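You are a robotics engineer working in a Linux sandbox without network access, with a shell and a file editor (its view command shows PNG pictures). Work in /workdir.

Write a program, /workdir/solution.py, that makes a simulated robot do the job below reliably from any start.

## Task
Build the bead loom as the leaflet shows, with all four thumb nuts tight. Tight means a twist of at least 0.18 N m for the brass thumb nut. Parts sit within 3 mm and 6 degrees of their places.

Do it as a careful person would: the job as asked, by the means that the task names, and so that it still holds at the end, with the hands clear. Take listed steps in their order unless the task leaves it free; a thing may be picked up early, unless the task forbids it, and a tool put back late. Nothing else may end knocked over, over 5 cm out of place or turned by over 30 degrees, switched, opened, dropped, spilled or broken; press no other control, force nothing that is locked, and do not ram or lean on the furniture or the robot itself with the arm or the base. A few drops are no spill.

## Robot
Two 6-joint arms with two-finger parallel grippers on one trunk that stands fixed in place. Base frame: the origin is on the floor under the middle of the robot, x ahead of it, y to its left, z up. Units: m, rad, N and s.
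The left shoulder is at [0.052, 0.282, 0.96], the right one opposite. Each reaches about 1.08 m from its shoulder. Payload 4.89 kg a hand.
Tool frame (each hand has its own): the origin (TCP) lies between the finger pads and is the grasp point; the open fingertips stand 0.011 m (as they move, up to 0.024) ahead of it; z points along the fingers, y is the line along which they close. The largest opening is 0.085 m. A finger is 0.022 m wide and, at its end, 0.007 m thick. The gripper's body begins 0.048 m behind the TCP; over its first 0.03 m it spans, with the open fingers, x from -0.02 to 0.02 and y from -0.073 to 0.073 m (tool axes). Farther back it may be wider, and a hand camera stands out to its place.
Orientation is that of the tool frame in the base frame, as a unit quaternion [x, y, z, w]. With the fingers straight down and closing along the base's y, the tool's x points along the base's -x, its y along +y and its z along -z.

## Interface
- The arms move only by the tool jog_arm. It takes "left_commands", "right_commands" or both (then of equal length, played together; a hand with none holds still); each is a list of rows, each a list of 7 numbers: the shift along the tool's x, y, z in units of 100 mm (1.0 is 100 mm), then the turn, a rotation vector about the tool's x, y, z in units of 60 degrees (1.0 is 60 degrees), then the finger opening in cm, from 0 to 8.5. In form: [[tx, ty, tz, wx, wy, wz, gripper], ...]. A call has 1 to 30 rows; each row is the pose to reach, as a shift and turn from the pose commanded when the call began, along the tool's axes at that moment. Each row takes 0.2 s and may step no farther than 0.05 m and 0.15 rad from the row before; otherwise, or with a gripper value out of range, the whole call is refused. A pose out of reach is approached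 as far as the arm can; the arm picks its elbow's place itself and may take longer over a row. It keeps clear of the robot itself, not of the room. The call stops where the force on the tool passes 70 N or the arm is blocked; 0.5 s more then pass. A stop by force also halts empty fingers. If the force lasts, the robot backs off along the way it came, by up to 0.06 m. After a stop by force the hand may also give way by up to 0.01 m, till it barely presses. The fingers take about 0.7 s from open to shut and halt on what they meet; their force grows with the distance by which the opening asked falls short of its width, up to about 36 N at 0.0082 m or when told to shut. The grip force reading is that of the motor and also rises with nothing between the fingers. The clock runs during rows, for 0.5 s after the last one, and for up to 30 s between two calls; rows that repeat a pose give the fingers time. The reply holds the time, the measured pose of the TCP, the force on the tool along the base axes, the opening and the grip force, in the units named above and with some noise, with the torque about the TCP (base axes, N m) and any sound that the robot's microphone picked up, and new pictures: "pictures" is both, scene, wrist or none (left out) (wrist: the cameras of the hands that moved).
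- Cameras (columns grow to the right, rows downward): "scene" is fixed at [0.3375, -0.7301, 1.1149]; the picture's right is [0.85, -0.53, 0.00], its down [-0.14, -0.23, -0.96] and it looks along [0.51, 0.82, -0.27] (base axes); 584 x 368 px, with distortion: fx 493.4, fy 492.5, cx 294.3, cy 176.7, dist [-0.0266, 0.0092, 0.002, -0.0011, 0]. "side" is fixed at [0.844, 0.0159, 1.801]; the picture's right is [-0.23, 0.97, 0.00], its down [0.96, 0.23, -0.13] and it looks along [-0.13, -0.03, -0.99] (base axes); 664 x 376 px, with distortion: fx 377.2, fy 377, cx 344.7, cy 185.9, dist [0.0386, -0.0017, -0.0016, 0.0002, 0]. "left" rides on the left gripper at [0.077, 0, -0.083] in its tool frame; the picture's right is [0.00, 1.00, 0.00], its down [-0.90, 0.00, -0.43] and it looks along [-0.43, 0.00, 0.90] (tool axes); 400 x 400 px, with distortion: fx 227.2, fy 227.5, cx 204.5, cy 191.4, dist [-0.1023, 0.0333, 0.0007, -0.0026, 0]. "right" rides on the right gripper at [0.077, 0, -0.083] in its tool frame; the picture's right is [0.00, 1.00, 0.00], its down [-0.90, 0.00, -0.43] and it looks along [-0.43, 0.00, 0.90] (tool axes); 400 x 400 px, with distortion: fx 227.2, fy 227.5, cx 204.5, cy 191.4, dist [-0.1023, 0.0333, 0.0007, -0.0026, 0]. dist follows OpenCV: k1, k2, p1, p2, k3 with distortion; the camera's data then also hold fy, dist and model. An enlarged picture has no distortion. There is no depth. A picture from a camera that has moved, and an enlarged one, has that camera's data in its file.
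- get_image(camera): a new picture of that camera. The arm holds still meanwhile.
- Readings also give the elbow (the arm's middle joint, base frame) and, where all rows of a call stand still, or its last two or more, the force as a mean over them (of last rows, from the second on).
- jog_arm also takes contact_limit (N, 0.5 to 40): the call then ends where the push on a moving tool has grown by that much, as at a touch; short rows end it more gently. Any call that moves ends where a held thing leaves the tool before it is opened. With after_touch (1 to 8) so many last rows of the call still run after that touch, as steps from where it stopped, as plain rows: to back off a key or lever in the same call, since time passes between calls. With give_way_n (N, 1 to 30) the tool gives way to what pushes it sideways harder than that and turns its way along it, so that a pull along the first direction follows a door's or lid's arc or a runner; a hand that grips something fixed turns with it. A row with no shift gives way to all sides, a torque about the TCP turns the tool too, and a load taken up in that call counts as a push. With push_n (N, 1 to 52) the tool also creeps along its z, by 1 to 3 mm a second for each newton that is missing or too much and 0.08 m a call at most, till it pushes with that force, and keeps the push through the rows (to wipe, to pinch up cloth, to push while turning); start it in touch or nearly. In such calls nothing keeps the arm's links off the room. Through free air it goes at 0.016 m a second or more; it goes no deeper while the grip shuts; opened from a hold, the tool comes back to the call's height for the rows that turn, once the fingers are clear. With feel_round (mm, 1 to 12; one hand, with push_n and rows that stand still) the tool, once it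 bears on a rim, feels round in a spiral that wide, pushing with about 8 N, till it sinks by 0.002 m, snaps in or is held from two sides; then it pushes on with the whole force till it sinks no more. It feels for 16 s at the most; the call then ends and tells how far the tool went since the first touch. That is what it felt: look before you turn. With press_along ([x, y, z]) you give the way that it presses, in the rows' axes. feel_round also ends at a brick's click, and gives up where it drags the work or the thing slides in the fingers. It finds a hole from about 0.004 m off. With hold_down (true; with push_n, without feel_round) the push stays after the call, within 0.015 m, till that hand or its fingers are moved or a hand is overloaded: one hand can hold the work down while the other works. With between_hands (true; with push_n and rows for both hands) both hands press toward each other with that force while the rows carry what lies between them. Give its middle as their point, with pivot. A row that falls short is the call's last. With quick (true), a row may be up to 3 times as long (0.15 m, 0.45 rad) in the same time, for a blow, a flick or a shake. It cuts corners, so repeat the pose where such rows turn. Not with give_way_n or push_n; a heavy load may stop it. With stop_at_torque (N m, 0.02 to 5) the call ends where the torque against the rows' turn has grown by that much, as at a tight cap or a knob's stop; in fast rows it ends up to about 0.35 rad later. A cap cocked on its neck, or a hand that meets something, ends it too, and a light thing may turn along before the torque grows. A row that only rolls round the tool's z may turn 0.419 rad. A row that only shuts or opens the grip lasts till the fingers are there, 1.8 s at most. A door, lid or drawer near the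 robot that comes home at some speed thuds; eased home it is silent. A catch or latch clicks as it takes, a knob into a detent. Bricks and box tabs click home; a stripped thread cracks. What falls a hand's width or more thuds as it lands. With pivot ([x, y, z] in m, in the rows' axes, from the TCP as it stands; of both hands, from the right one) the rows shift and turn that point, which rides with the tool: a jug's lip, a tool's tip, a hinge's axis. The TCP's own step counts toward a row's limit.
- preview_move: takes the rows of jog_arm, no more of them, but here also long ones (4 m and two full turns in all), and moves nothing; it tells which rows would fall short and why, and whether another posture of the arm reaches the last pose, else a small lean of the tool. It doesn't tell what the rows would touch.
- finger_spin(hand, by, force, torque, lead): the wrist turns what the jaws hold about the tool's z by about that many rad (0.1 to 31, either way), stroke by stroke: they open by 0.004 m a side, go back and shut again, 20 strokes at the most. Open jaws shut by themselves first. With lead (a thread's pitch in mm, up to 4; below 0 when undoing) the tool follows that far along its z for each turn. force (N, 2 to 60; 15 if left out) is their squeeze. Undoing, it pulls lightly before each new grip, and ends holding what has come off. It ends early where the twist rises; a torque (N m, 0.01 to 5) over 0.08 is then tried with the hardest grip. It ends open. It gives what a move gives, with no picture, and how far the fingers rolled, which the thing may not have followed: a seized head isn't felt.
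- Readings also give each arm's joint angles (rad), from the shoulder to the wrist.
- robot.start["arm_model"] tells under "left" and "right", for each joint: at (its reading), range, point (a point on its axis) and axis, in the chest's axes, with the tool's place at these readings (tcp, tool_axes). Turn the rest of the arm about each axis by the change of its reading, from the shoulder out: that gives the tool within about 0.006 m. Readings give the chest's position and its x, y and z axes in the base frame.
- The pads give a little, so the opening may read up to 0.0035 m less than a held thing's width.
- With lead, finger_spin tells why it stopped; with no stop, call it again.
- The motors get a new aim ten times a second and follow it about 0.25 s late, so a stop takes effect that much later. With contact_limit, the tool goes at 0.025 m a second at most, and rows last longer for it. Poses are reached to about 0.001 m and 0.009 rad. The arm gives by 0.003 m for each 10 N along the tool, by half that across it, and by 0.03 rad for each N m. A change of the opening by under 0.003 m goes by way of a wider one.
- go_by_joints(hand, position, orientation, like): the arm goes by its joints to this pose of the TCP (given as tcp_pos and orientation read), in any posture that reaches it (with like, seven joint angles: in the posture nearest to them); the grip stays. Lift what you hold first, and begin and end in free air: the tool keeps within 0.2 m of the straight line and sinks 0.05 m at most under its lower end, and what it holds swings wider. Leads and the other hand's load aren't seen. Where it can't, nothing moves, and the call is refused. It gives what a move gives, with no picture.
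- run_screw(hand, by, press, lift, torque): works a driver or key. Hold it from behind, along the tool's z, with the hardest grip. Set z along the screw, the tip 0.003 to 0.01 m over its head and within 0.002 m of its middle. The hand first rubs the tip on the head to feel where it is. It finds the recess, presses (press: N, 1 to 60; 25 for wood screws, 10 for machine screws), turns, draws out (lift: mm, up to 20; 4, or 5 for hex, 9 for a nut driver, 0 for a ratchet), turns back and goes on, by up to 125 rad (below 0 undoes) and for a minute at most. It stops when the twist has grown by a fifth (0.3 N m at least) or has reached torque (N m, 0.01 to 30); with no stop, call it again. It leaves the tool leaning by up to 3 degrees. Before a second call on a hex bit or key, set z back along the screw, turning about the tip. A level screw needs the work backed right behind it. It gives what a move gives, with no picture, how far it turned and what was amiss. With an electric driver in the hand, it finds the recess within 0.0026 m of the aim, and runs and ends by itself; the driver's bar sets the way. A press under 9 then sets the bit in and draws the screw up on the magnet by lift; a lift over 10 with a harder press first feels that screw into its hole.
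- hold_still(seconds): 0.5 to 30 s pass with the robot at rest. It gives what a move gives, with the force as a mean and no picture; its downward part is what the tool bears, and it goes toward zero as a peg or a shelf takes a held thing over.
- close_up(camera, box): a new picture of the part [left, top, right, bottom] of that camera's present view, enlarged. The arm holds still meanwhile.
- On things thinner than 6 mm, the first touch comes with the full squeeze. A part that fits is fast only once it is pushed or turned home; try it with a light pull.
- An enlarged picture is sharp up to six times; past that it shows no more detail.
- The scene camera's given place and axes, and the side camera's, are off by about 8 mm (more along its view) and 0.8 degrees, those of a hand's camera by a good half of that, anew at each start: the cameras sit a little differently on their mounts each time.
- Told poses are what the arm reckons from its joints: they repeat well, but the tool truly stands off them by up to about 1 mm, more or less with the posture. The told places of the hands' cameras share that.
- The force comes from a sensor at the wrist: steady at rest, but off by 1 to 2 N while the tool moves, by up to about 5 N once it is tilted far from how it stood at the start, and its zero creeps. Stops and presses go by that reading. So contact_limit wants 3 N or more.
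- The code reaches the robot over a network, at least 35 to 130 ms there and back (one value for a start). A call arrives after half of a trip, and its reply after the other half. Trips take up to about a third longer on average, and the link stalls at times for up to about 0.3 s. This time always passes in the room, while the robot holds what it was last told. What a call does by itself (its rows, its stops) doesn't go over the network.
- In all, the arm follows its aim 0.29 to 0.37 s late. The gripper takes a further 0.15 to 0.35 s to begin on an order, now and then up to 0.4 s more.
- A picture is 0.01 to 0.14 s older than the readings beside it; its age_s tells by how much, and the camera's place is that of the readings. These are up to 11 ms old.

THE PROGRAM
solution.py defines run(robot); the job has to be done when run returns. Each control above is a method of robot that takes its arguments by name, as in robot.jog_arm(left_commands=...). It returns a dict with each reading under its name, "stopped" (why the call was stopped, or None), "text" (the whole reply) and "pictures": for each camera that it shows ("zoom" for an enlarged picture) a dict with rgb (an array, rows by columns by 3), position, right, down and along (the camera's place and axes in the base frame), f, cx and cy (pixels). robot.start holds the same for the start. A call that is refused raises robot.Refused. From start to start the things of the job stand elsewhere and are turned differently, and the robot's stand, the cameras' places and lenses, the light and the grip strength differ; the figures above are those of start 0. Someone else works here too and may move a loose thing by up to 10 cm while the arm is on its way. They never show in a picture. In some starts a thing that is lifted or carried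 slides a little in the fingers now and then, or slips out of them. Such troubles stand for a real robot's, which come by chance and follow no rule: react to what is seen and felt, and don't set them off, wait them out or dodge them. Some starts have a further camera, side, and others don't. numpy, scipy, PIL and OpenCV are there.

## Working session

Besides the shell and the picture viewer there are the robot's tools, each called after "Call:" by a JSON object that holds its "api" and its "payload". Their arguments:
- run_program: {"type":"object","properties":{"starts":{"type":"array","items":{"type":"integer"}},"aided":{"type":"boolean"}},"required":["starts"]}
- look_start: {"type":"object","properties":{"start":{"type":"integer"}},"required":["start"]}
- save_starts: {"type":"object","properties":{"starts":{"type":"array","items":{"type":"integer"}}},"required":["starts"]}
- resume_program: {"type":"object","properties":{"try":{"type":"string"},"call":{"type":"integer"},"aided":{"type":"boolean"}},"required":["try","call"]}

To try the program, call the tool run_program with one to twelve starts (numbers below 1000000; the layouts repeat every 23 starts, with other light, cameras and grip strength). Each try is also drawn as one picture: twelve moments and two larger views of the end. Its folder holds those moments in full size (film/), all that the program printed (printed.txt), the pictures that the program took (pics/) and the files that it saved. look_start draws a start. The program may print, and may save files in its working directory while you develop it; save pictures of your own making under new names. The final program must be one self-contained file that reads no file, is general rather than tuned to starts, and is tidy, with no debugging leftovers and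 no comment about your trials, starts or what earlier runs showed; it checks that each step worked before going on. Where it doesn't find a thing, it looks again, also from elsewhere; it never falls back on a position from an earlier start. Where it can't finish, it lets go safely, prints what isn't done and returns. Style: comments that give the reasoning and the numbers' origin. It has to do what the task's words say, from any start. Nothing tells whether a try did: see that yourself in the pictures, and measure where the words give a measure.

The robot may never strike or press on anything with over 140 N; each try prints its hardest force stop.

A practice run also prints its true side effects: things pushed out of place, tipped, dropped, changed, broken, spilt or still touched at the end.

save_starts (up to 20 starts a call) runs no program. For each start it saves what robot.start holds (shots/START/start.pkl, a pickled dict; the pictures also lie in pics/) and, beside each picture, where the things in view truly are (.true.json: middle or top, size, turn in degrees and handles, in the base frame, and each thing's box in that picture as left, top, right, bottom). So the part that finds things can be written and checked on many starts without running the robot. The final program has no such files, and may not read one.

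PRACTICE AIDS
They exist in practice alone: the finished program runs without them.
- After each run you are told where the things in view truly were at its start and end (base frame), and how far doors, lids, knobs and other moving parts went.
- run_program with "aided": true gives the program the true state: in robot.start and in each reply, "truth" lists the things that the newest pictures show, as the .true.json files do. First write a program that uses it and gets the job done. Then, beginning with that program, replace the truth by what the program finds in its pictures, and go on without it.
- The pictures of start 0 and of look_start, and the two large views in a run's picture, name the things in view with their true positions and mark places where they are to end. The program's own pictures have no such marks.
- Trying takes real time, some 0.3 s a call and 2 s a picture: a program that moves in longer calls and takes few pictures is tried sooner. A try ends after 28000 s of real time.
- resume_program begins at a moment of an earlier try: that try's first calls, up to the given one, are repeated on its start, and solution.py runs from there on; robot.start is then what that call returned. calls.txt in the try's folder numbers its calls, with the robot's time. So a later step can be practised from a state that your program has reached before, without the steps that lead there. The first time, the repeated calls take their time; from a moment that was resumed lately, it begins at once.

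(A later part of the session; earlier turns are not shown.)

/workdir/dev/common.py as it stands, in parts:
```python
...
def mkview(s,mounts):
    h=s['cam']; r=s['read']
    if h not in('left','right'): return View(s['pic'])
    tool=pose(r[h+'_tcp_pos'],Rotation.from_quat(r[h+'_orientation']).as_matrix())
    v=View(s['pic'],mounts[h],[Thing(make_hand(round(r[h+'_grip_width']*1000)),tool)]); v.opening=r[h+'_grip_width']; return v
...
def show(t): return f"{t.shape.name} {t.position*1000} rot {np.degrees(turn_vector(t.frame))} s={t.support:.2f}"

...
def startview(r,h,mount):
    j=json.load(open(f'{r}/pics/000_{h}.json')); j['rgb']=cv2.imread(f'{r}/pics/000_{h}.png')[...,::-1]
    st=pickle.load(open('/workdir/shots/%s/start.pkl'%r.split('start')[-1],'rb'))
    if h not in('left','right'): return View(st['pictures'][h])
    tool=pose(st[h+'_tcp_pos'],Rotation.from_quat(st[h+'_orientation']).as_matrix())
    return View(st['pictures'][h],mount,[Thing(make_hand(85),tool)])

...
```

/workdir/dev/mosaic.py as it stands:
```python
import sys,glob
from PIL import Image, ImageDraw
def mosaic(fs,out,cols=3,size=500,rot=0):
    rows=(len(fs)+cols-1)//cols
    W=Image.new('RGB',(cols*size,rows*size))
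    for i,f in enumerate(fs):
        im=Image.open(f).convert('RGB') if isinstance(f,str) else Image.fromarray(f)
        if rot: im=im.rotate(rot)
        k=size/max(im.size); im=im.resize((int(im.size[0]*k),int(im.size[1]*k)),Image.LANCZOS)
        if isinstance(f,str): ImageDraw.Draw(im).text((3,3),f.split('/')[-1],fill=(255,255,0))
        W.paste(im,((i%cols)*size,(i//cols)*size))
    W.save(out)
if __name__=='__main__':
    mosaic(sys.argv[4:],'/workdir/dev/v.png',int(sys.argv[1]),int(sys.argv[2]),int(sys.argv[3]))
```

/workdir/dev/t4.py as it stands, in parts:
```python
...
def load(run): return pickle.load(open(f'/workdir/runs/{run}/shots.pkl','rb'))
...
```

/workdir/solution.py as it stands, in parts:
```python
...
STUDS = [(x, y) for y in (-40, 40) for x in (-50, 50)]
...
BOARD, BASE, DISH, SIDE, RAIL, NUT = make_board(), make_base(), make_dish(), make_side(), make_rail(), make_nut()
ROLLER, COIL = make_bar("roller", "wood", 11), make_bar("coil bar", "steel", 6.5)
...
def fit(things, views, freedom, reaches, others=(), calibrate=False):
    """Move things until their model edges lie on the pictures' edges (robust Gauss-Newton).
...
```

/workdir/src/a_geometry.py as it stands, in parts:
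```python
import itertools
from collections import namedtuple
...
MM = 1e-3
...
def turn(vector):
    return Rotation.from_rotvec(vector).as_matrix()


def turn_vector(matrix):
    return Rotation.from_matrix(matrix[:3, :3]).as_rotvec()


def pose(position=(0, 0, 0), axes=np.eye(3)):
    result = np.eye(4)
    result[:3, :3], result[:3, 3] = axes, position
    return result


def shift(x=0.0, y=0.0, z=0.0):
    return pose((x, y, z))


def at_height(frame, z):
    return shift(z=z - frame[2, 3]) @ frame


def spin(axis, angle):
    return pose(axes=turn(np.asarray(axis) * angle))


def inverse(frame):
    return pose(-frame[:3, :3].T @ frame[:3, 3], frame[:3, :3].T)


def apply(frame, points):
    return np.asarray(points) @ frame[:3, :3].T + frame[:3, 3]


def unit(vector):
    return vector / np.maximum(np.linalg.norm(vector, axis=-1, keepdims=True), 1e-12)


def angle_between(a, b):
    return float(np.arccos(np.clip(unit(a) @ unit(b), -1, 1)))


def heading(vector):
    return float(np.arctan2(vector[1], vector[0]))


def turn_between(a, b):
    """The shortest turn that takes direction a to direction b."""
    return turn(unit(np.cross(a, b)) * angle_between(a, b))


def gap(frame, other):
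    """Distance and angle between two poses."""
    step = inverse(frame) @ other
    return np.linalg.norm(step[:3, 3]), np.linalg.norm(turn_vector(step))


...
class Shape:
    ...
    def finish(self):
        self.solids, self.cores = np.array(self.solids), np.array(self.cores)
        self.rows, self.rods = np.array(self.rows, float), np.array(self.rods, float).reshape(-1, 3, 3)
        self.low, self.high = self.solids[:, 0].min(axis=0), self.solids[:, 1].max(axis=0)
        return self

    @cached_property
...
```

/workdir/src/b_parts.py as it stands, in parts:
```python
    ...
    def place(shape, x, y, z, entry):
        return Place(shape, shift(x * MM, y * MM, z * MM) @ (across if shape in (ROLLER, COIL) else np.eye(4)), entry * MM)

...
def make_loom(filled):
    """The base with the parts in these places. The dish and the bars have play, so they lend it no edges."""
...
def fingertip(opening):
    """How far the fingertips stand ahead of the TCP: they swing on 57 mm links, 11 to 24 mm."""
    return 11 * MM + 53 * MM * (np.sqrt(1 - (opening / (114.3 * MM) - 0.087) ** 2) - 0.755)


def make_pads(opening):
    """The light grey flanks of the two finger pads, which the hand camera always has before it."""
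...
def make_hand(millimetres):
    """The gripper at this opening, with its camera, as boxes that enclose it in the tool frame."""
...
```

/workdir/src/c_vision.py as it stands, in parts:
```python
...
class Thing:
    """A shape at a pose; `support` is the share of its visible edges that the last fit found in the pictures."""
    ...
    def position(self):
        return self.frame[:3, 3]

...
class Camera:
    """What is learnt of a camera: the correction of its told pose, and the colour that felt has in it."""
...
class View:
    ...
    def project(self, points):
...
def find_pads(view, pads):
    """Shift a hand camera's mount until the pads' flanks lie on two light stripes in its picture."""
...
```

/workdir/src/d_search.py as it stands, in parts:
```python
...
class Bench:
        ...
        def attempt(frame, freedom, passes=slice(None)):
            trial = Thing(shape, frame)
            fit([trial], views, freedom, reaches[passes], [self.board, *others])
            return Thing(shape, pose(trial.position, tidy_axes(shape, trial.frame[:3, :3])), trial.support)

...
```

View /workdir/dev/v.png

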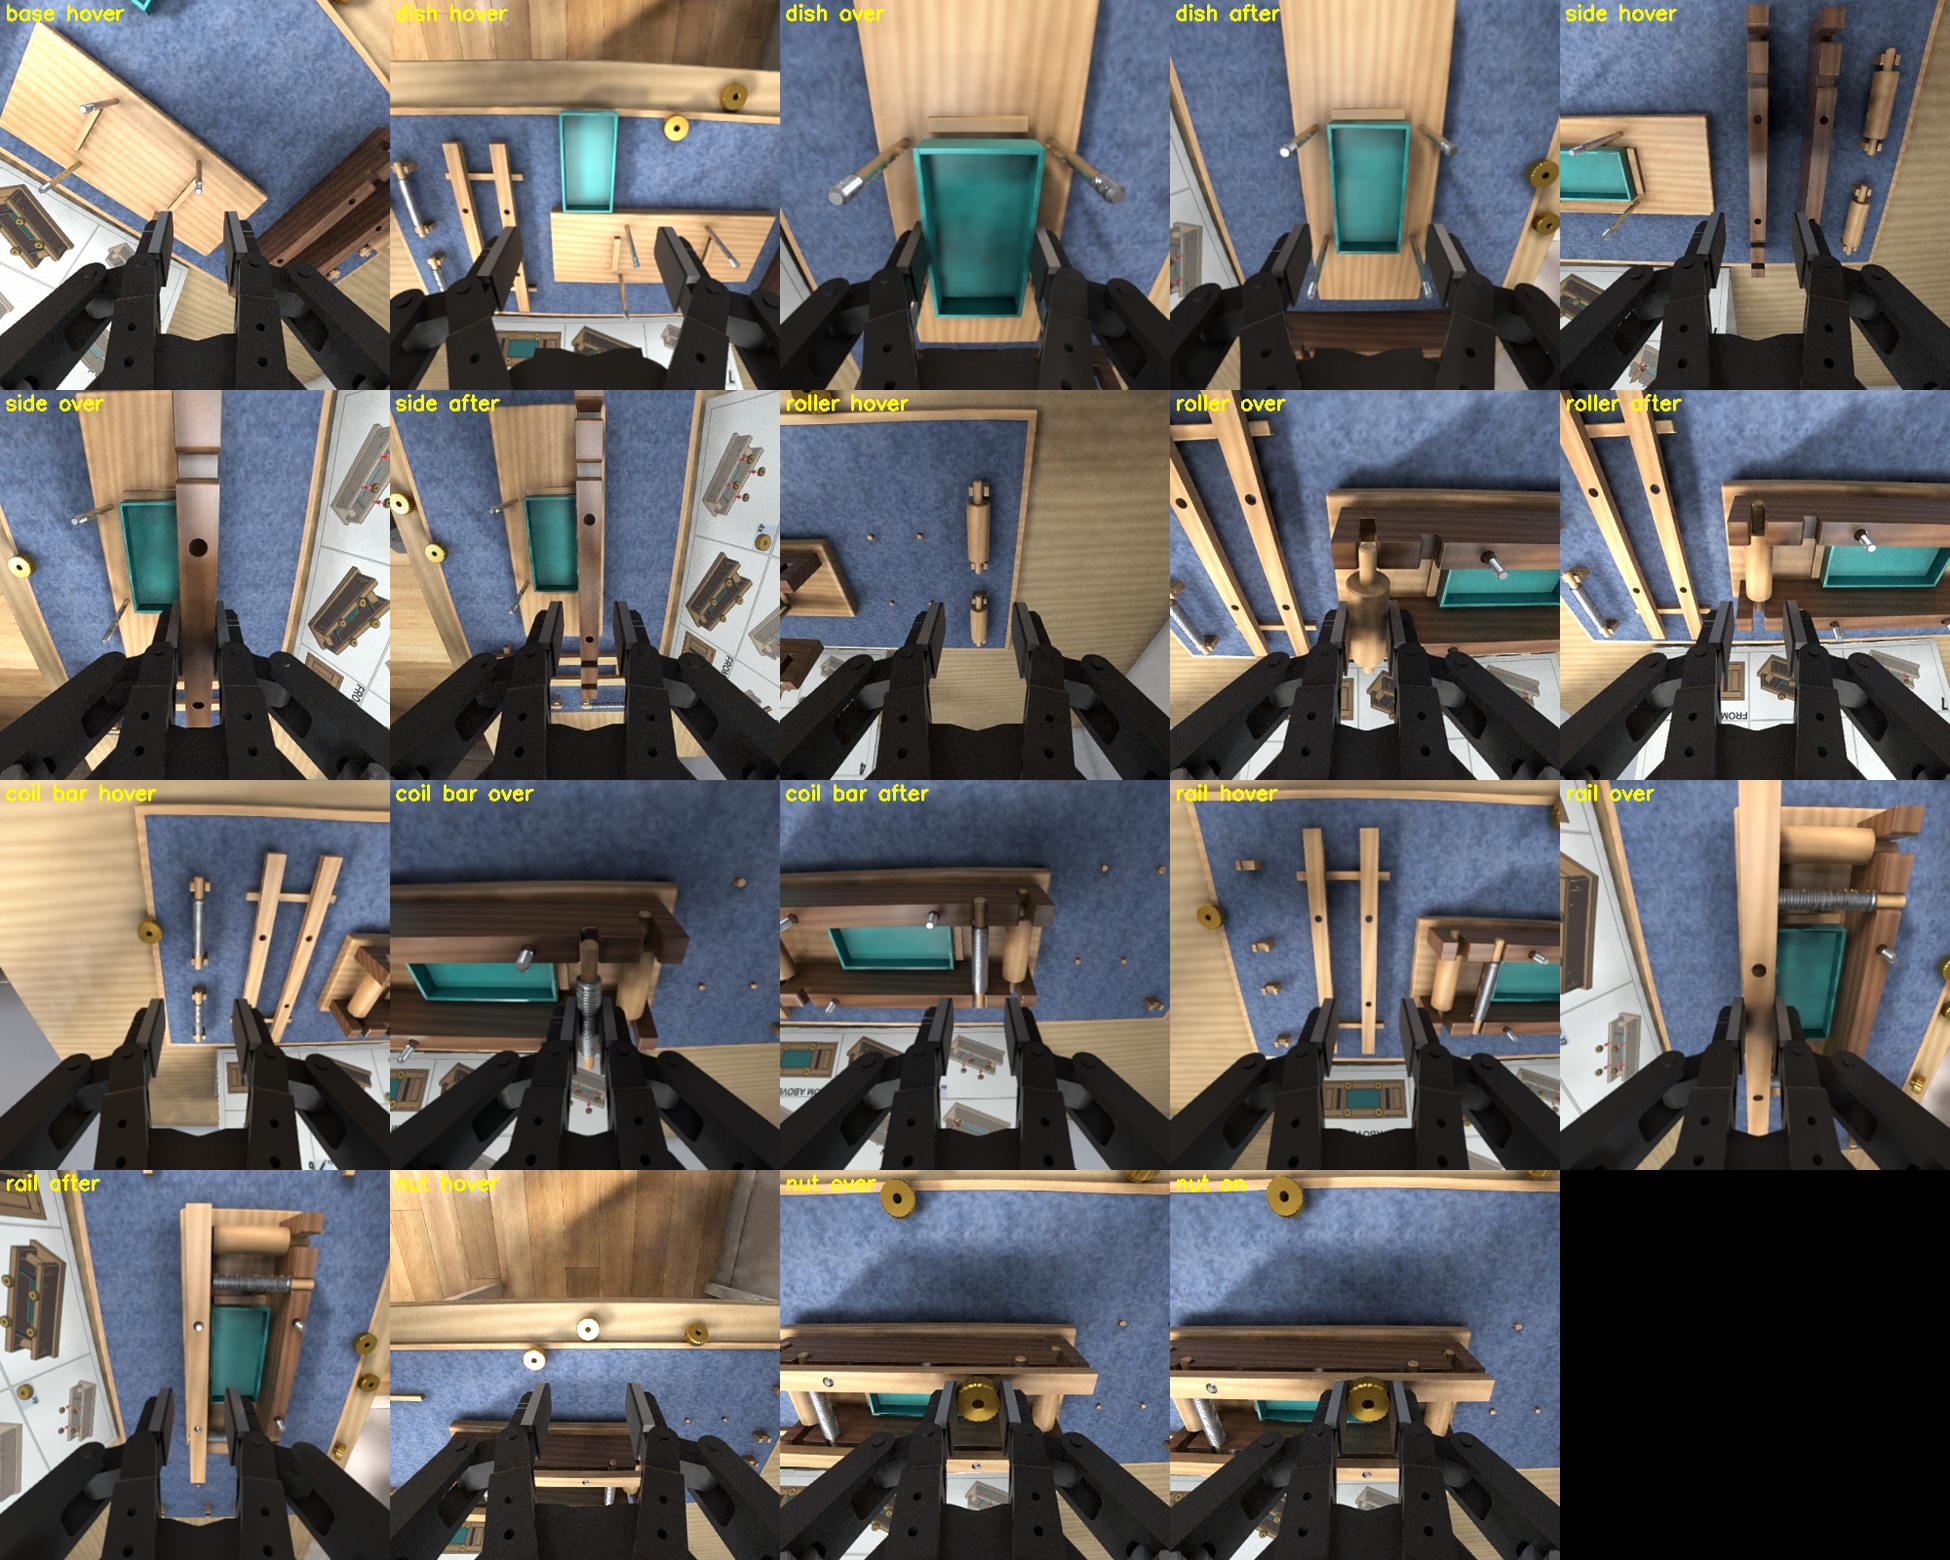

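```bash
cd /workdir; cat > src/f_arm.py <<'E'


# ---------------------------------------------------------------- arms
DOWN = pose(axes=np.diag([-1.0, 1.0, -1.0]))  # fingers down, the hand camera toward the robot
OPEN = 85 * MM
ROLL_LIMIT = 2.95  # the last joint ends at 3.05 rad


class Trouble(Exception):
    """A step did not go as planned; the job looks again and makes a new attempt."""


def yaw_and_lean(tool):
    """Split a tool pose into a yaw about the vertical and a lean of the fingers that turns along with it."""
    lean = turn_between(-Z, tool[:3, 2])
    yaw = heading(-lean.T @ tool[:3, 0])
    return yaw, turn(-yaw * Z) @ turn_vector(lean)


class Arm:
    """One arm. Rows count from the commanded pose, which the robot never tells, so `aim` keeps track of it."""

    def __init__(self, robot, readings, name):
        self.robot, self.readings, self.name = robot, readings, name
        model = robot.start["arm_model"][name]
        points, axes = np.array(model["point"]), np.array(model["axis"])
        hinge, wrist = axes[1], axes[5] * ((points[6] - points[5]) @ axes[5])
        self.shoulder = np.array(robot.start["chest position"]) + points[0]
        self.span = sum(np.linalg.norm(np.cross(points[b] - points[a], hinge)) for a, b in ((1, 3), (3, 4)))
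        self.offset = (points[5] - points[0]) @ hinge
        self.wrist_link = np.linalg.norm(wrist)
        self.tool_length = np.linalg.norm(model["tcp"] - points[5] - wrist)
        self.home = pose(self.shoulder + (0.4, 0, 0.05)) @ DOWN  # folded up, clear of the other arm's reach
        self.aim, self.opening = self.tool, self.width
        self.camera = Camera()
        self.first_view = View(robot.start["pictures"][name], self.camera, [self.hand])
        self.mount = inverse(self.tool) @ self.first_view.told

    @property
    def tool(self):
        return pose(self.read("tcp_pos"), Rotation.from_quat(self.read("orientation")).as_matrix())

    @property
    def width(self):
        return float(self.read("grip_width"))

    @property
    def hand(self):
        return Thing(make_hand(round(self.width / MM)), self.tool)

    def read(self, key):
        return np.array(self.readings[f"{self.name}_{key}"])

    def call(self, control, **arguments):
        try:
            reply = control(**arguments)
        except self.robot.Refused as refusal:
            raise Trouble(f"the robot refused a call ({refusal})") from None
        self.readings.update(reply)
        return reply

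    def posture(self, tool):
        """Spare reach, roll of the last joint and nearness to the wrist's singularity at a tool pose."""
        fingers = tool[:3, 2]
        wrist = tool[:3, 3] - self.tool_length * fingers - self.shoulder
        bearing = heading(wrist) - np.arcsin(np.clip(self.offset / np.hypot(*wrist[:2]), -1, 1))
        hinge = np.array([-np.sin(bearing), np.cos(bearing), 0])
        link = unit(np.cross(fingers, hinge))
        stretch = np.linalg.norm(np.cross(wrist - self.wrist_link * link, hinge))
        roll = np.arctan2(np.cross(link, tool[:3, 0]) @ fingers, -link @ tool[:3, 0])
        return min(self.span - stretch, stretch - 0.25), roll, abs(fingers @ hinge)

    def spare(self, *tools):
        """The least spare reach over some tool poses; below 0 where a joint does not allow one."""
        postures = [self.posture(tool) for tool in tools]
        return min(reach if abs(roll) < ROLL_LIMIT and sideways < 0.9 else -1 for reach, roll, sideways in postures)

    def rolled(self, tool, roll):
        """The tool pose turned about its fingers until the last joint stands at this angle."""
        return tool @ spin(Z, self.posture(tool)[1] - roll)

    def route(self, start, goal, step):
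        """Poses along a straight line, gently started and ended, rolling the way that the joint allows."""
        (yaw, lean), (end_yaw, end_lean) = yaw_and_lean(start), yaw_and_lean(goal)
        way = goal[:3, 3] - start[:3, 3]
        nearest = (end_yaw - yaw + np.pi) % (2 * np.pi) - np.pi
        options = []
        for sweep in (nearest, nearest - np.copysign(2 * np.pi, nearest)):
            rows = max(np.linalg.norm(way) / step, (abs(sweep) + np.linalg.norm(end_lean - lean)) / 0.14)
            count = int(np.ceil(1.25 * rows + 1e-6))
            t = np.arange(1, count + 1) / count
            poses = [pose(start[:3, 3] + s * way, turn((yaw + s * sweep) * Z) @ turn(lean + s * (end_lean - lean)))
                     @ DOWN for s in t - 0.25 * np.sin(2 * np.pi * t) / (2 * np.pi)]
            rolls = np.unwrap([self.posture(p)[1] for p in (start, *poses)])
            options.append((max(np.abs(rolls).max(), ROLL_LIMIT + 0.08), poses))
        return min(options, key=lambda option: option[0])[1]

    def play(self, poses, openings=None, **options):
        """Send up to 30 tool poses as one call. Returns why the arm stopped early, or None."""
        openings = [self.opening] * len(poses) if openings is None else openings
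        start, rows, rotation = self.aim, [], np.zeros(3)
        for target, opening in zip(poses, openings):
            step = inverse(start) @ target
            short = turn_vector(step)  # past half a turn, the long way round is the one that follows on
            rotation = min(short, short - 2 * np.pi * unit(short), key=lambda v: np.linalg.norm(v - rotation))
            rows.append([*map(float, step[:3, 3] / 0.1), *map(float, rotation / (np.pi / 3)), float(opening * 100)])
        stopped = self.call(self.robot.jog_arm, **{f"{self.name}_commands": rows}, **options)["stopped"]
        self.aim, self.opening = poses[-1], openings[-1]
        if "push_n" in options or (stopped and "contact_limit" in options):
            # The aim stays on the line of the rows or of the push, as far along as the tool got.
            way = Z if "push_n" in options else unit((self.aim - start)[:3, 3])
            self.aim = pose(way * ((self.tool - self.aim)[:3, 3] @ way)) @ self.aim
        elif stopped:
            self.aim = self.tool
        if gap(self.aim, self.tool)[0] > 6 * MM:
            self.aim = self.tool
            raise Trouble(f"the {self.name} arm did not arrive ({stopped or 'out of reach'})")
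        return stopped

    def move(self, *goals, opening=None, step=0.045):
        """Go through poses in free air, pausing at each so that no corner is cut."""
        self.opening = self.opening if opening is None else opening
        poses, start = [], self.aim
        for goal in goals:
            if not np.allclose(goal, start, atol=1e-5):
                poses += [*self.route(start, goal, step), goal]
            start = goal
        for first in range(0, len(poses), 30):
            if stopped := self.play(poses[first:first + 30]):
                raise Trouble(f"the {self.name} arm was stopped ({stopped})")
        # The joints land up to 1 mm off their aim, at random; a running mean of the readings keeps the aim true.
        error = inverse(self.aim) @ self.tool
        if poses:
            self.aim = self.aim @ pose(0.2 * error[:3, 3], turn(0.2 * turn_vector(error)))

    def grip(self, opening):
        """Open or shut the fingers where the hand stands. Returns the width that they reach."""
        self.play([self.aim], [opening])
        return self.width

    def feel(self, goal, step, limit=4):
        """Creep straight toward a pose until the tool touches something. Returns the distance that is left.

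        The arm stops 0.3 s late and gives 0.3 mm a newton, so each mm of `step` adds 5 N to the touch.
        """
        way = (goal - self.aim)[:3, 3]
        count = min(int(np.linalg.norm(way) / step) + 1, 30)
        self.play([pose(-way * k / count) @ goal for k in reversed(range(count))], contact_limit=limit)
        return float((goal - self.aim)[:3, 3] @ unit(way))

    def look(self, target=None, radius=0.0, others=()):
        """A picture from the hand's camera; given a point, an enlarged one of what lies within a radius of it."""
        if target is None:
            picture = self.call(self.robot.get_image, camera=self.name)["pictures"][self.name]
        else:
            view = copy.copy(self.first_view)
            view.told = self.tool @ self.mount
            half = min(radius * view.focal[0] / np.linalg.norm(target - view.eye), view.size.min() / 2 - 1)
            middle = np.clip(view.project(target), half, view.size - half)
            box = [round(value) for value in (*(middle - half), *(middle + half))]
            picture = self.call(self.robot.close_up, camera=self.name, box=box)["pictures"]["zoom"]
        return View(picture, self.camera, [self.hand, *others])

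    def viewpoint(self, target, distance, yaw, slant):
        """The tool pose in reach that comes nearest to seeing a point from this distance, yaw and slant."""
        options = itertools.product((0, 0.15, 0.3, 0.45, 0.6), (0, 0.3, -0.3, 0.6, -0.6, 0.9, -0.9), (1, 0.85, 1.2))
        for more, aside, scale in sorted(options, key=lambda o: o[0] + 0.4 * abs(o[1]) + abs(o[2] - 1)):
            sight = spin(Z, yaw + aside) @ spin(Y, -slant - more) @ pose(axes=np.column_stack([Y, X, -Z]))
            tool = pose(target) @ sight @ shift(z=-distance * scale) @ inverse(self.mount)
            if self.spare(tool) > 0.012 and tool[2, 3] > target[2] + 0.135:
                return tool
        return None
E
sed -i 's/^import itertools$/import copy\nimport itertools/' src/a_geometry.py; head -5 src/a_geometry.py
```

```text
import copy
import itertools
from collections import namedtuple
from functools import cached_property, lru_cache
```

```bash
cd /workdir; python3 - <<'E'
import re
p='src/f_arm.py'; s=open(p).read()
s=s.replace('''        if gap(self.aim, self.tool)[0] > 6 * MM:
            self.aim = self.tool
            raise Trouble(f"the {self.name} arm did not arrive ({stopped or 'out of reach'})")
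        return stopped
''','''        return stopped
''')
s=s.replace('''        # The joints land up to 1 mm off their aim, at random; a running mean of the readings keeps the aim true.
        error = inverse(self.aim) @ self.tool
        if poses:
''','''        error = inverse(self.aim) @ self.tool
        if np.linalg.norm(error[:3, 3]) > 8 * MM:
            self.aim = self.tool
            raise Trouble(f"the {self.name} arm did not arrive")
        if poses:  # the joints land up to 1 mm off, at random; a running mean of the readings keeps the aim true
''')
open(p,'w').write(s)
E
cat > src/g_plan.py <<'E'


# ---------------------------------------------------------------- planning
# How a part is gripped from above, in mm: its width between the pads, then the choices, the preferred one
# first: the openings, the offsets along its length, and how far the fingertips reach below its middle.
GRASPS = {
    DISH: (56, (75, 67), (0, 15, -15, 28, -28), (6, 3)),
    SIDE: (16, (40, 27), (0, 12, -12, 25, -25), (0, -10)),
    RAIL: (16, (36, 27), (0, 12, -12, 25, -25), (2.5,)),
    ROLLER: (21.6, (40, 32), (0, 8, -8), (7,)),
    COIL: (12.8, (32, 24), (0, 8, -8), (5, 3.5)),
    NUT: (25.6, (42, 35), (0,), (2,)),
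}
LYING_SIDE = (50, (66, 58), (45, -45, 60, -60), (4, -3))  # off its middle, which the other hand needs
RELEASE = 10 * MM  # how much the fingers open to let go
TRAVEL = 97 * MM  # above the felt: 8 mm over a nut on the finished loom
NO_PLAN = (np.inf, None)

# The tool's pose on the part, the part's width there, the opening to approach with, and a cost.
Grip = namedtuple("Grip", "frame width opening cost")
# An arm's tool poses for taking a part and for setting it down.
Transfer = namedtuple("Transfer", "arm part grip pick drop")


def by_cost(options):
    return sorted(options, key=lambda option: option[0])


@lru_cache(maxsize=None)
def grips(shape, lying=False):
    """The ways to hold a part, the best first. A lean about the closing axis gains reach or room."""
    found = []
    for lean in (0,) if lying else (0, 0.15, -0.15, 0.3, -0.3, 0.45, -0.45):
        if shape is BASE:  # by a stud, with the pads facing the middle, so that they bear its weight squarely
            width, openings = 6, (30,)
            spots = [(0, shift(x * MM, y * MM, 38 * MM) @ spin(Z, heading((x, y)) + np.pi / 2 + flip))
                     for (x, y), flip in itertools.product(STUDS, (0, np.pi))]
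        else:
            width, openings, offsets, depths = LYING_SIDE if lying else GRASPS[shape]
            spots = [(0.01 * abs(offset) + 0.4 * rank, shift(offset * MM, 0, -depth * MM))
                     for offset in offsets for rank, depth in enumerate(depths)]
        for (cost, spot), (rank, opening) in itertools.product(spots, enumerate(openings)):
            frame = spot @ spin(Y, lean) @ DOWN @ shift(z=-fingertip(width * MM))
            found.append(Grip(frame, width * MM, opening * MM, cost + 0.3 * rank + abs(lean)))
    return sorted(found, key=lambda grip: grip.cost)


@lru_cache(maxsize=None)
def likenesses(shape):
    """The turns that leave a part looking the same."""
    count = {NUT: 12, BASE: 1}.get(shape, 2)
    rolls = (0, 0.25, -0.25) if shape in (ROLLER, COIL) else (0,)
    return [spin(Z, 2 * np.pi * k / count) @ spin(X, roll) for k in range(count) for roll in rolls]


def motion(shape, old, new):
    """The motion that takes a part from one pose to another, without a turn about an axis that it is round about."""
    axis = {NUT: 2, ROLLER: 0, COIL: 0}.get(shape)
    if axis is None:
        return new @ inverse(old)
    before, after = old[:3, axis], new[:3, axis]
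    return pose(new[:3, 3], turn_between(before, after * np.sign(before @ after))) @ pose(-old[:3, 3])


def tilt(frame):
    return angle_between(frame[:3, 2], Z)


class Site:
    """What is known of the work place, and the plans that follow from it."""

    def __init__(self, bench, arms):
        self.bench, self.arms = bench, arms
        self.base, self.filled, self.loose = None, (), []

    @property
    def loom(self):
        return Thing(make_loom(self.filled), self.base.frame)

    def slot(self, index):
        return self.base.frame @ PLACES[index].frame

    def things(self, without=None):
        """All that is in the way, but for one part."""
        loom = [] if without is self.base else [self.loom]
        return [*self.bench.fixed, *loom, *(part for part in self.loose if part is not without)]

    def raised(self, tool, shape=None, grip=None):
        """The tool pose raised, where needed, until the fingertips and a held part are at travel height."""
        lowest = apply(tool, fingertip(0) * Z)[2]
        if shape is not None:
            lowest = min(lowest, apply(tool @ inverse(grip.frame), shape.corners)[:, 2].min())
        return shift(z=max(0, self.bench.frame[2, 3] + TRAVEL - lowest)) @ tool

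    def best_tool(self, arm, part, frame, grip, opening, bound=np.inf, turns=None):
        """Cost and pose of the best way for an arm to have this grip on a part that stands at `frame`."""
        shape, options = part.shape, []
        for likeness in turns or likenesses(shape):
            tool = frame @ likeness @ grip.frame
            lean = angle_between(tool[:3, 2], -Z)
            spare = arm.spare(tool, self.raised(tool, *(() if shape is BASE else (shape, grip))))
            if spare > 2 * MM and lean < 0.8:
                options.append((2 * lean ** 2 + max(0, 0.6 - spare / 0.02) + 0.1 * abs(arm.posture(tool)[1]), tool))
        best, others = (bound, None), self.things(without=part)
        for cost, tool in by_cost(options):
            if cost >= best[0]:
                break
            shut, opened = (Thing(make_hand(round(width / MM)), tool) for width in (grip.width, opening))
            # Shut fingers reach lower, and may come nearer: that touch is from above, where it is felt in time.
            if shut.room(others, 2 * MM) > 1.4 * MM:
                room = opened.room([*others, Thing(shape, frame)], 4 * MM)
                cost += 1 - room / (4 * MM)
                if room > 1.4 * MM and cost < best[0]:
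                    best = (cost, tool)
        return best if best[1] is not None else NO_PLAN

    def plan(self, part, goal, bound=np.inf, arms=None, upright=False):
        """Cost and details of the best transfer of a part to a goal, if there is one that costs less than `bound`."""
        best = (bound, None)
        for grip, arm in itertools.product(grips(part.shape), arms or self.arms):
            left = best[0] - grip.cost
            if left <= 0:
                break
            if upright and angle_between(grip.frame[:3, 2], -Z) > 0.01:
                continue
            cost, pick = self.best_tool(arm, part, part.frame, grip, grip.opening, left)
            if pick is not None:
                more, drop = self.best_tool(arm, part, goal, grip, grip.width + RELEASE, left - cost)
                if drop is not None:
                    best = (grip.cost + cost + more, Transfer(arm, part, grip, pick, drop))
        return best if best[1] is not None else NO_PLAN

    def plan_fitting(self, part, index, bound=np.inf):
        """A nut is screwed on by rolling the tool, so it must lie flat and be held along its axis."""
        if tilt(part.frame) > (0.1 if part.shape is NUT else 0.6):
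            return NO_PLAN
        return self.plan(part, self.slot(index), bound, upright=part.shape is NUT)

    def free_spots(self, part, near, reserved=()):
        """Level places on the felt or on the table beside it with room for the fingers round a part, nearest first."""
        shape, bench = part.shape, self.bench
        others = [thing for thing in (*self.things(without=part), *reserved) if thing not in (bench.board, bench.table)]
        cells = itertools.product(np.arange(-0.14, 0.11, 0.02), np.arange(-0.5, 0.51, 0.02), (0, np.pi / 2))
        frames = [bench.frame @ shift(x, y) @ spin(Z, yaw) for x, y, yaw in cells if yaw == 0 or shape is not NUT]
        for frame in sorted(frames, key=lambda frame: np.linalg.norm(frame[:3, 3] - near)):
            ground = bench.ground(apply(frame, shape.corners + 8 * MM * np.sign(shape.corners)))
            spot = Thing(shape, at_height(frame, ground[0] - shape.low[2]))
            on_table = apply(inverse(bench.frame) @ frame, shape.corners)[:, 0].min() > -0.19
            if np.ptp(ground) == 0 and on_table and spot.room(others, 0.03) > 25 * MM:
                yield spot.frame

    def plan_parking(self, part, index=None, reserved=()):
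        """A transfer to a free spot; with `index`, to one from which the part can then go into that place."""
        if not any(self.best_tool(arm, part, part.frame, grip, grip.opening)[1] is not None
                   for grip, arm in itertools.product(grips(part.shape), self.arms)):
            return None
        for spot in self.free_spots(part, part.position, reserved):
            if index is not None:
                actual, part.frame = part.frame, spot
                onward = self.plan_fitting(part, index, bound=2.5)[1]
                part.frame = actual
                if onward is None:
                    continue
            if transfer := self.plan(part, spot, bound=4)[1]:
                return transfer
        return None

    def plan_hand_over(self, part):
        """For a side that lies flat: the giver's transfer to a pose in the air, and the taker's grip and pose there.

        No single hand can stand it up: the one that spans its height has a finger under it when it is upright.
        So it is rolled by 45 degrees, and the two hands meet on it, each leaning to its own shoulder.
        """
        options, face = [], np.sign(part.frame[2, 1])
        flat = spin(X, -face * np.pi / 2)
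        for (giver, taker), grip in itertools.product((self.arms, self.arms[::-1]), grips(SIDE, lying=True)):
            cost, pick = self.best_tool(giver, part, part.frame, grip, grip.opening,
                                        turns=[flat @ likeness for likeness in likenesses(SIDE)])
            if pick is not None:
                options.append((grip.cost + cost, giver, taker, grip._replace(frame=inverse(part.frame) @ pick), pick))
        points = sorted((apply(self.bench.frame, (-0.1, y, 0.14)) for y in np.arange(-0.3, 0.31, 0.1)),
                        key=lambda point: abs(point[1]))
        for (_, giver, taker, grip, pick), point in itertools.product(by_cost(options), points):
            toward = unit(np.cross(Z, point)) * np.sign(taker.shoulder[1])
            top, upper = unit(Z + toward), face * unit(Z - toward)
            meeting = pose(point, np.column_stack([np.cross(upper, top), upper, top]))
            drop, away = meeting @ grip.frame, -np.sign(grip.frame[0, 3])
            # The taker grips 20 mm to the other side of the middle, and its camera points away from the giver.
            frame = shift(away * 20 * MM) @ spin(Z, np.pi * (away > 0)) @ grips(SIDE)[0].frame
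            second = grips(SIDE)[0]._replace(frame=frame)
            if giver.spare(drop) > 0.01 and taker.spare(meeting @ frame) > 0.01:
                return Transfer(giver, part, grip, pick, drop), Transfer(taker, part, second, meeting @ frame, None)
        return None

    def sweep(self, goal):
        """The room that the base takes on its way to a goal."""
        start, yaw = self.base.frame, turn_vector(goal @ inverse(self.base.frame))[2]
        return [Thing(BASE, pose((1 - t) * start[:3, 3] + t * goal[:3, 3], turn(t * yaw * Z) @ start[:3, :3]))
                for t in (1, 0.5, 0.1)]

    def blockers(self, goal):
        sweep = self.sweep(goal)
        return [part for part in self.loose if part.room(sweep) < 10 * MM]

    def best_stand(self):
        """Where the base should stand, so that for each part one arm reaches both it and the far studs from above.

        The studs take a side with the TCP 143 mm over the felt; the racks leave room from y = -22 to 34 mm.
        """
        def shortfall(arm, point):
            return max(0, 0.6 - arm.posture(pose(point) @ DOWN)[0] / 0.01)

        def strain(frame):
            rows = [apply(frame, (0, y * MM, 0.143)) for y in (-40, 40)]
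            at_loom = np.array([max(shortfall(arm, row) for row in rows) for arm in self.arms])
            return 0.5 * (at_parts + at_loom).min(axis=1).sum()

        at_parts = np.array([[shortfall(arm, part.position + 0.12 * Z) for arm in self.arms] for part in self.loose])
        along = np.sign(self.base.frame[:3, 0] @ self.bench.frame[:3, 1]) * np.pi / 2
        best = (strain(self.base.frame), None)
        for x, y in itertools.product(np.arange(-0.105, 0.07, 0.01), np.arange(-0.022, 0.035, 0.014)):
            goal = self.bench.frame @ shift(x, y) @ spin(Z, along)
            cost = 1 + strain(goal) + 3 * gap(self.base.frame, goal)[0] + 5 * abs(y)
            if cost < best[0]:
                best = min(best, (cost + 0.4 * len(self.blockers(goal)), goal), key=lambda option: option[0])
        return best[1]
E
python3 - <<'E'
p='/workdir/src/a_geometry.py'; s=open(p).read()
s=s.replace('''        self.low, self.high = self.solids[:, 0].min(axis=0), self.solids[:, 1].max(axis=0)
''','''        self.low, self.high = self.solids[:, 0].min(axis=0), self.solids[:, 1].max(axis=0)
        self.corners = np.array(list(itertools.product(*zip(self.low, self.high))))
''')
open(p,'w').write(s)
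E
```

```text
(no output)
```

```bash
cd /workdir/dev; cat t11.py; cat > t18.py <<'E'
from common import *
S=pickle.load(open('../runs/009_start18/shots.pkl','rb'))+pickle.load(open('../runs/010_start18/shots.pkl','rb'))
cams={h:Camera() for h in('left','right')}
V=[mkview(s,cams) for s in S]
for h in cams:
    W=[v for v,s in zip(V,S) if v.camera is cams[h] and 'hover' in s['tag']]
    v0=startview('/workdir/runs/009_start18',h,cams[h]); pads=(v0,Thing(make_pads(0.085),v0.hands[0].frame))
    find_pads(*pads); b=Thing(BOARD,pose([0.81,0.025,0.75]))
    fit([b],W,[0.01,0.01,0.01,1e-4,1e-4,0.02],[10,6,3,2],pads=pads); print(h,show(b),cams[h].frame[:3,3]*1000,np.degrees(turn_vector(cams[h].frame)))
B=pose([0.817,0.024,0.75],turn(Z*np.radians(89.0)))
order=[0,1,2,3,4,6,5,7,8]; filled=()
A=[(v,s) for v,s in zip(V,S) if 'after' in s['tag']]
for (v,s),i in zip(A,order):
    base=Thing(BASE,B); others=[Thing(PLACES[j].shape,B@PLACES[j].frame) for j in (*filled,i)]
    fit([base],[v],[.003,.003,.003,1e-4,1e-4,.02],[5,3,2,1.5],others)
    t=Thing(PLACES[i].shape,base.frame@PLACES[i].frame)
    fit([t],[v],[.003,.003,.003,1e-4,1e-4,.02],[5,3,2,1.5],[base]+others[:-1])
    print(s['tag'],'base',base.position*1000,'%.2f'%base.support,'part-slot',(t.position-(base.frame@PLACES[i].frame)[:3,3])*1000,'abs z %.1f'%(t.position[2]*1000),'%.2f'%t.support)
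    filled+=(i,)
E
python3 t18.py
```

```text
from common import *
import json
for n in range(20):
    st=pickle.load(open(f'/workdir/shots/{n}/start.pkl','rb'))
    V=[]
    for h,p in st['pictures'].items():
        hands=[Thing(make_hand(85),pose(st[a+'_tcp_pos'],Rotation.from_quat(st[a+'_orientation']).as_matrix())) for a in('left','right')]
        V.append(View(p,None,hands))
    T=[t for f in glob.glob(f'/workdir/shots/{n}/**/*.true.json',recursive=True) for t in (lambda j:j if isinstance(j,list) else j.get('things',j))(json.load(open(f)))]
    b0,_=truths([dict(truth=T)])
    t0=time.time(); b=find_board(V,np.arange(0.69,0.82,0.015)); t1=time.time()
    b2=find_board([v for v,h in zip(V,st['pictures']) if h!='side'],np.arange(0.69,0.82,0.015))
    print(n,list(st['pictures']),*[(round(float(x.support),2),(x.position-b0.position)*1000,round(np.degrees(turn_vector(inverse(b0.frame)@x.frame))[2],1)) for x in(b,b2)],'%.1f'%(t1-t0))
left board [809.57  25.2  749.44] rot [-0.  -0.  -0.1] s=0.92 [ 1.61  0.88 -4.32] [-0.16 -0.18 -0.02]
right board [809.78  23.96 748.99] rot [-0.   -0.    0.02] s=0.93 [-2.41 -0.45 -1.02] [ 0.66  0.17 -0.38]
dish after base [818.81  26.62 750.39] 0.75 part-slot [ 0.9   0.98 -0.9 ] abs z 774.3 0.95
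side after base [816.81  24.35 749.4 ] 0.79 part-slot [ 0.06 -0.49 -0.43] abs z 789.8 0.30
side after base [816.99  24.46 750.15] 0.78 part-slot [ 0.65 -0.26  0.73] abs z 791.7 0.91
roller after base [816.48  24.26 750.84] 0.89 part-slot [ 0.19 -0.01 -1.81] abs z 788.8 0.78
roller after base [816.78  24.11 749.25] 0.87 part-slot [ 2.67  0.43 -0.59] abs z 788.5 0.83
coil bar after base [816.95  23.64 748.87] 0.76 part-slot [-0.02  0.5  -0.38] abs z 808.3 0.73
coil bar after base [816.63  23.85 750.23] 0.91 part-slot [ 0.44 -0.34 -1.52] abs z 808.5 0.67
rail after base [819.38  23.1  750.72] 0.60 part-slot [0.39 0.07 2.65] abs z 823.7 0.71
rail after base [818.64  24.29 748.28] 0.57 part-slot [ 1.21 -0.34  5.91] abs z 824.5 0.86
```

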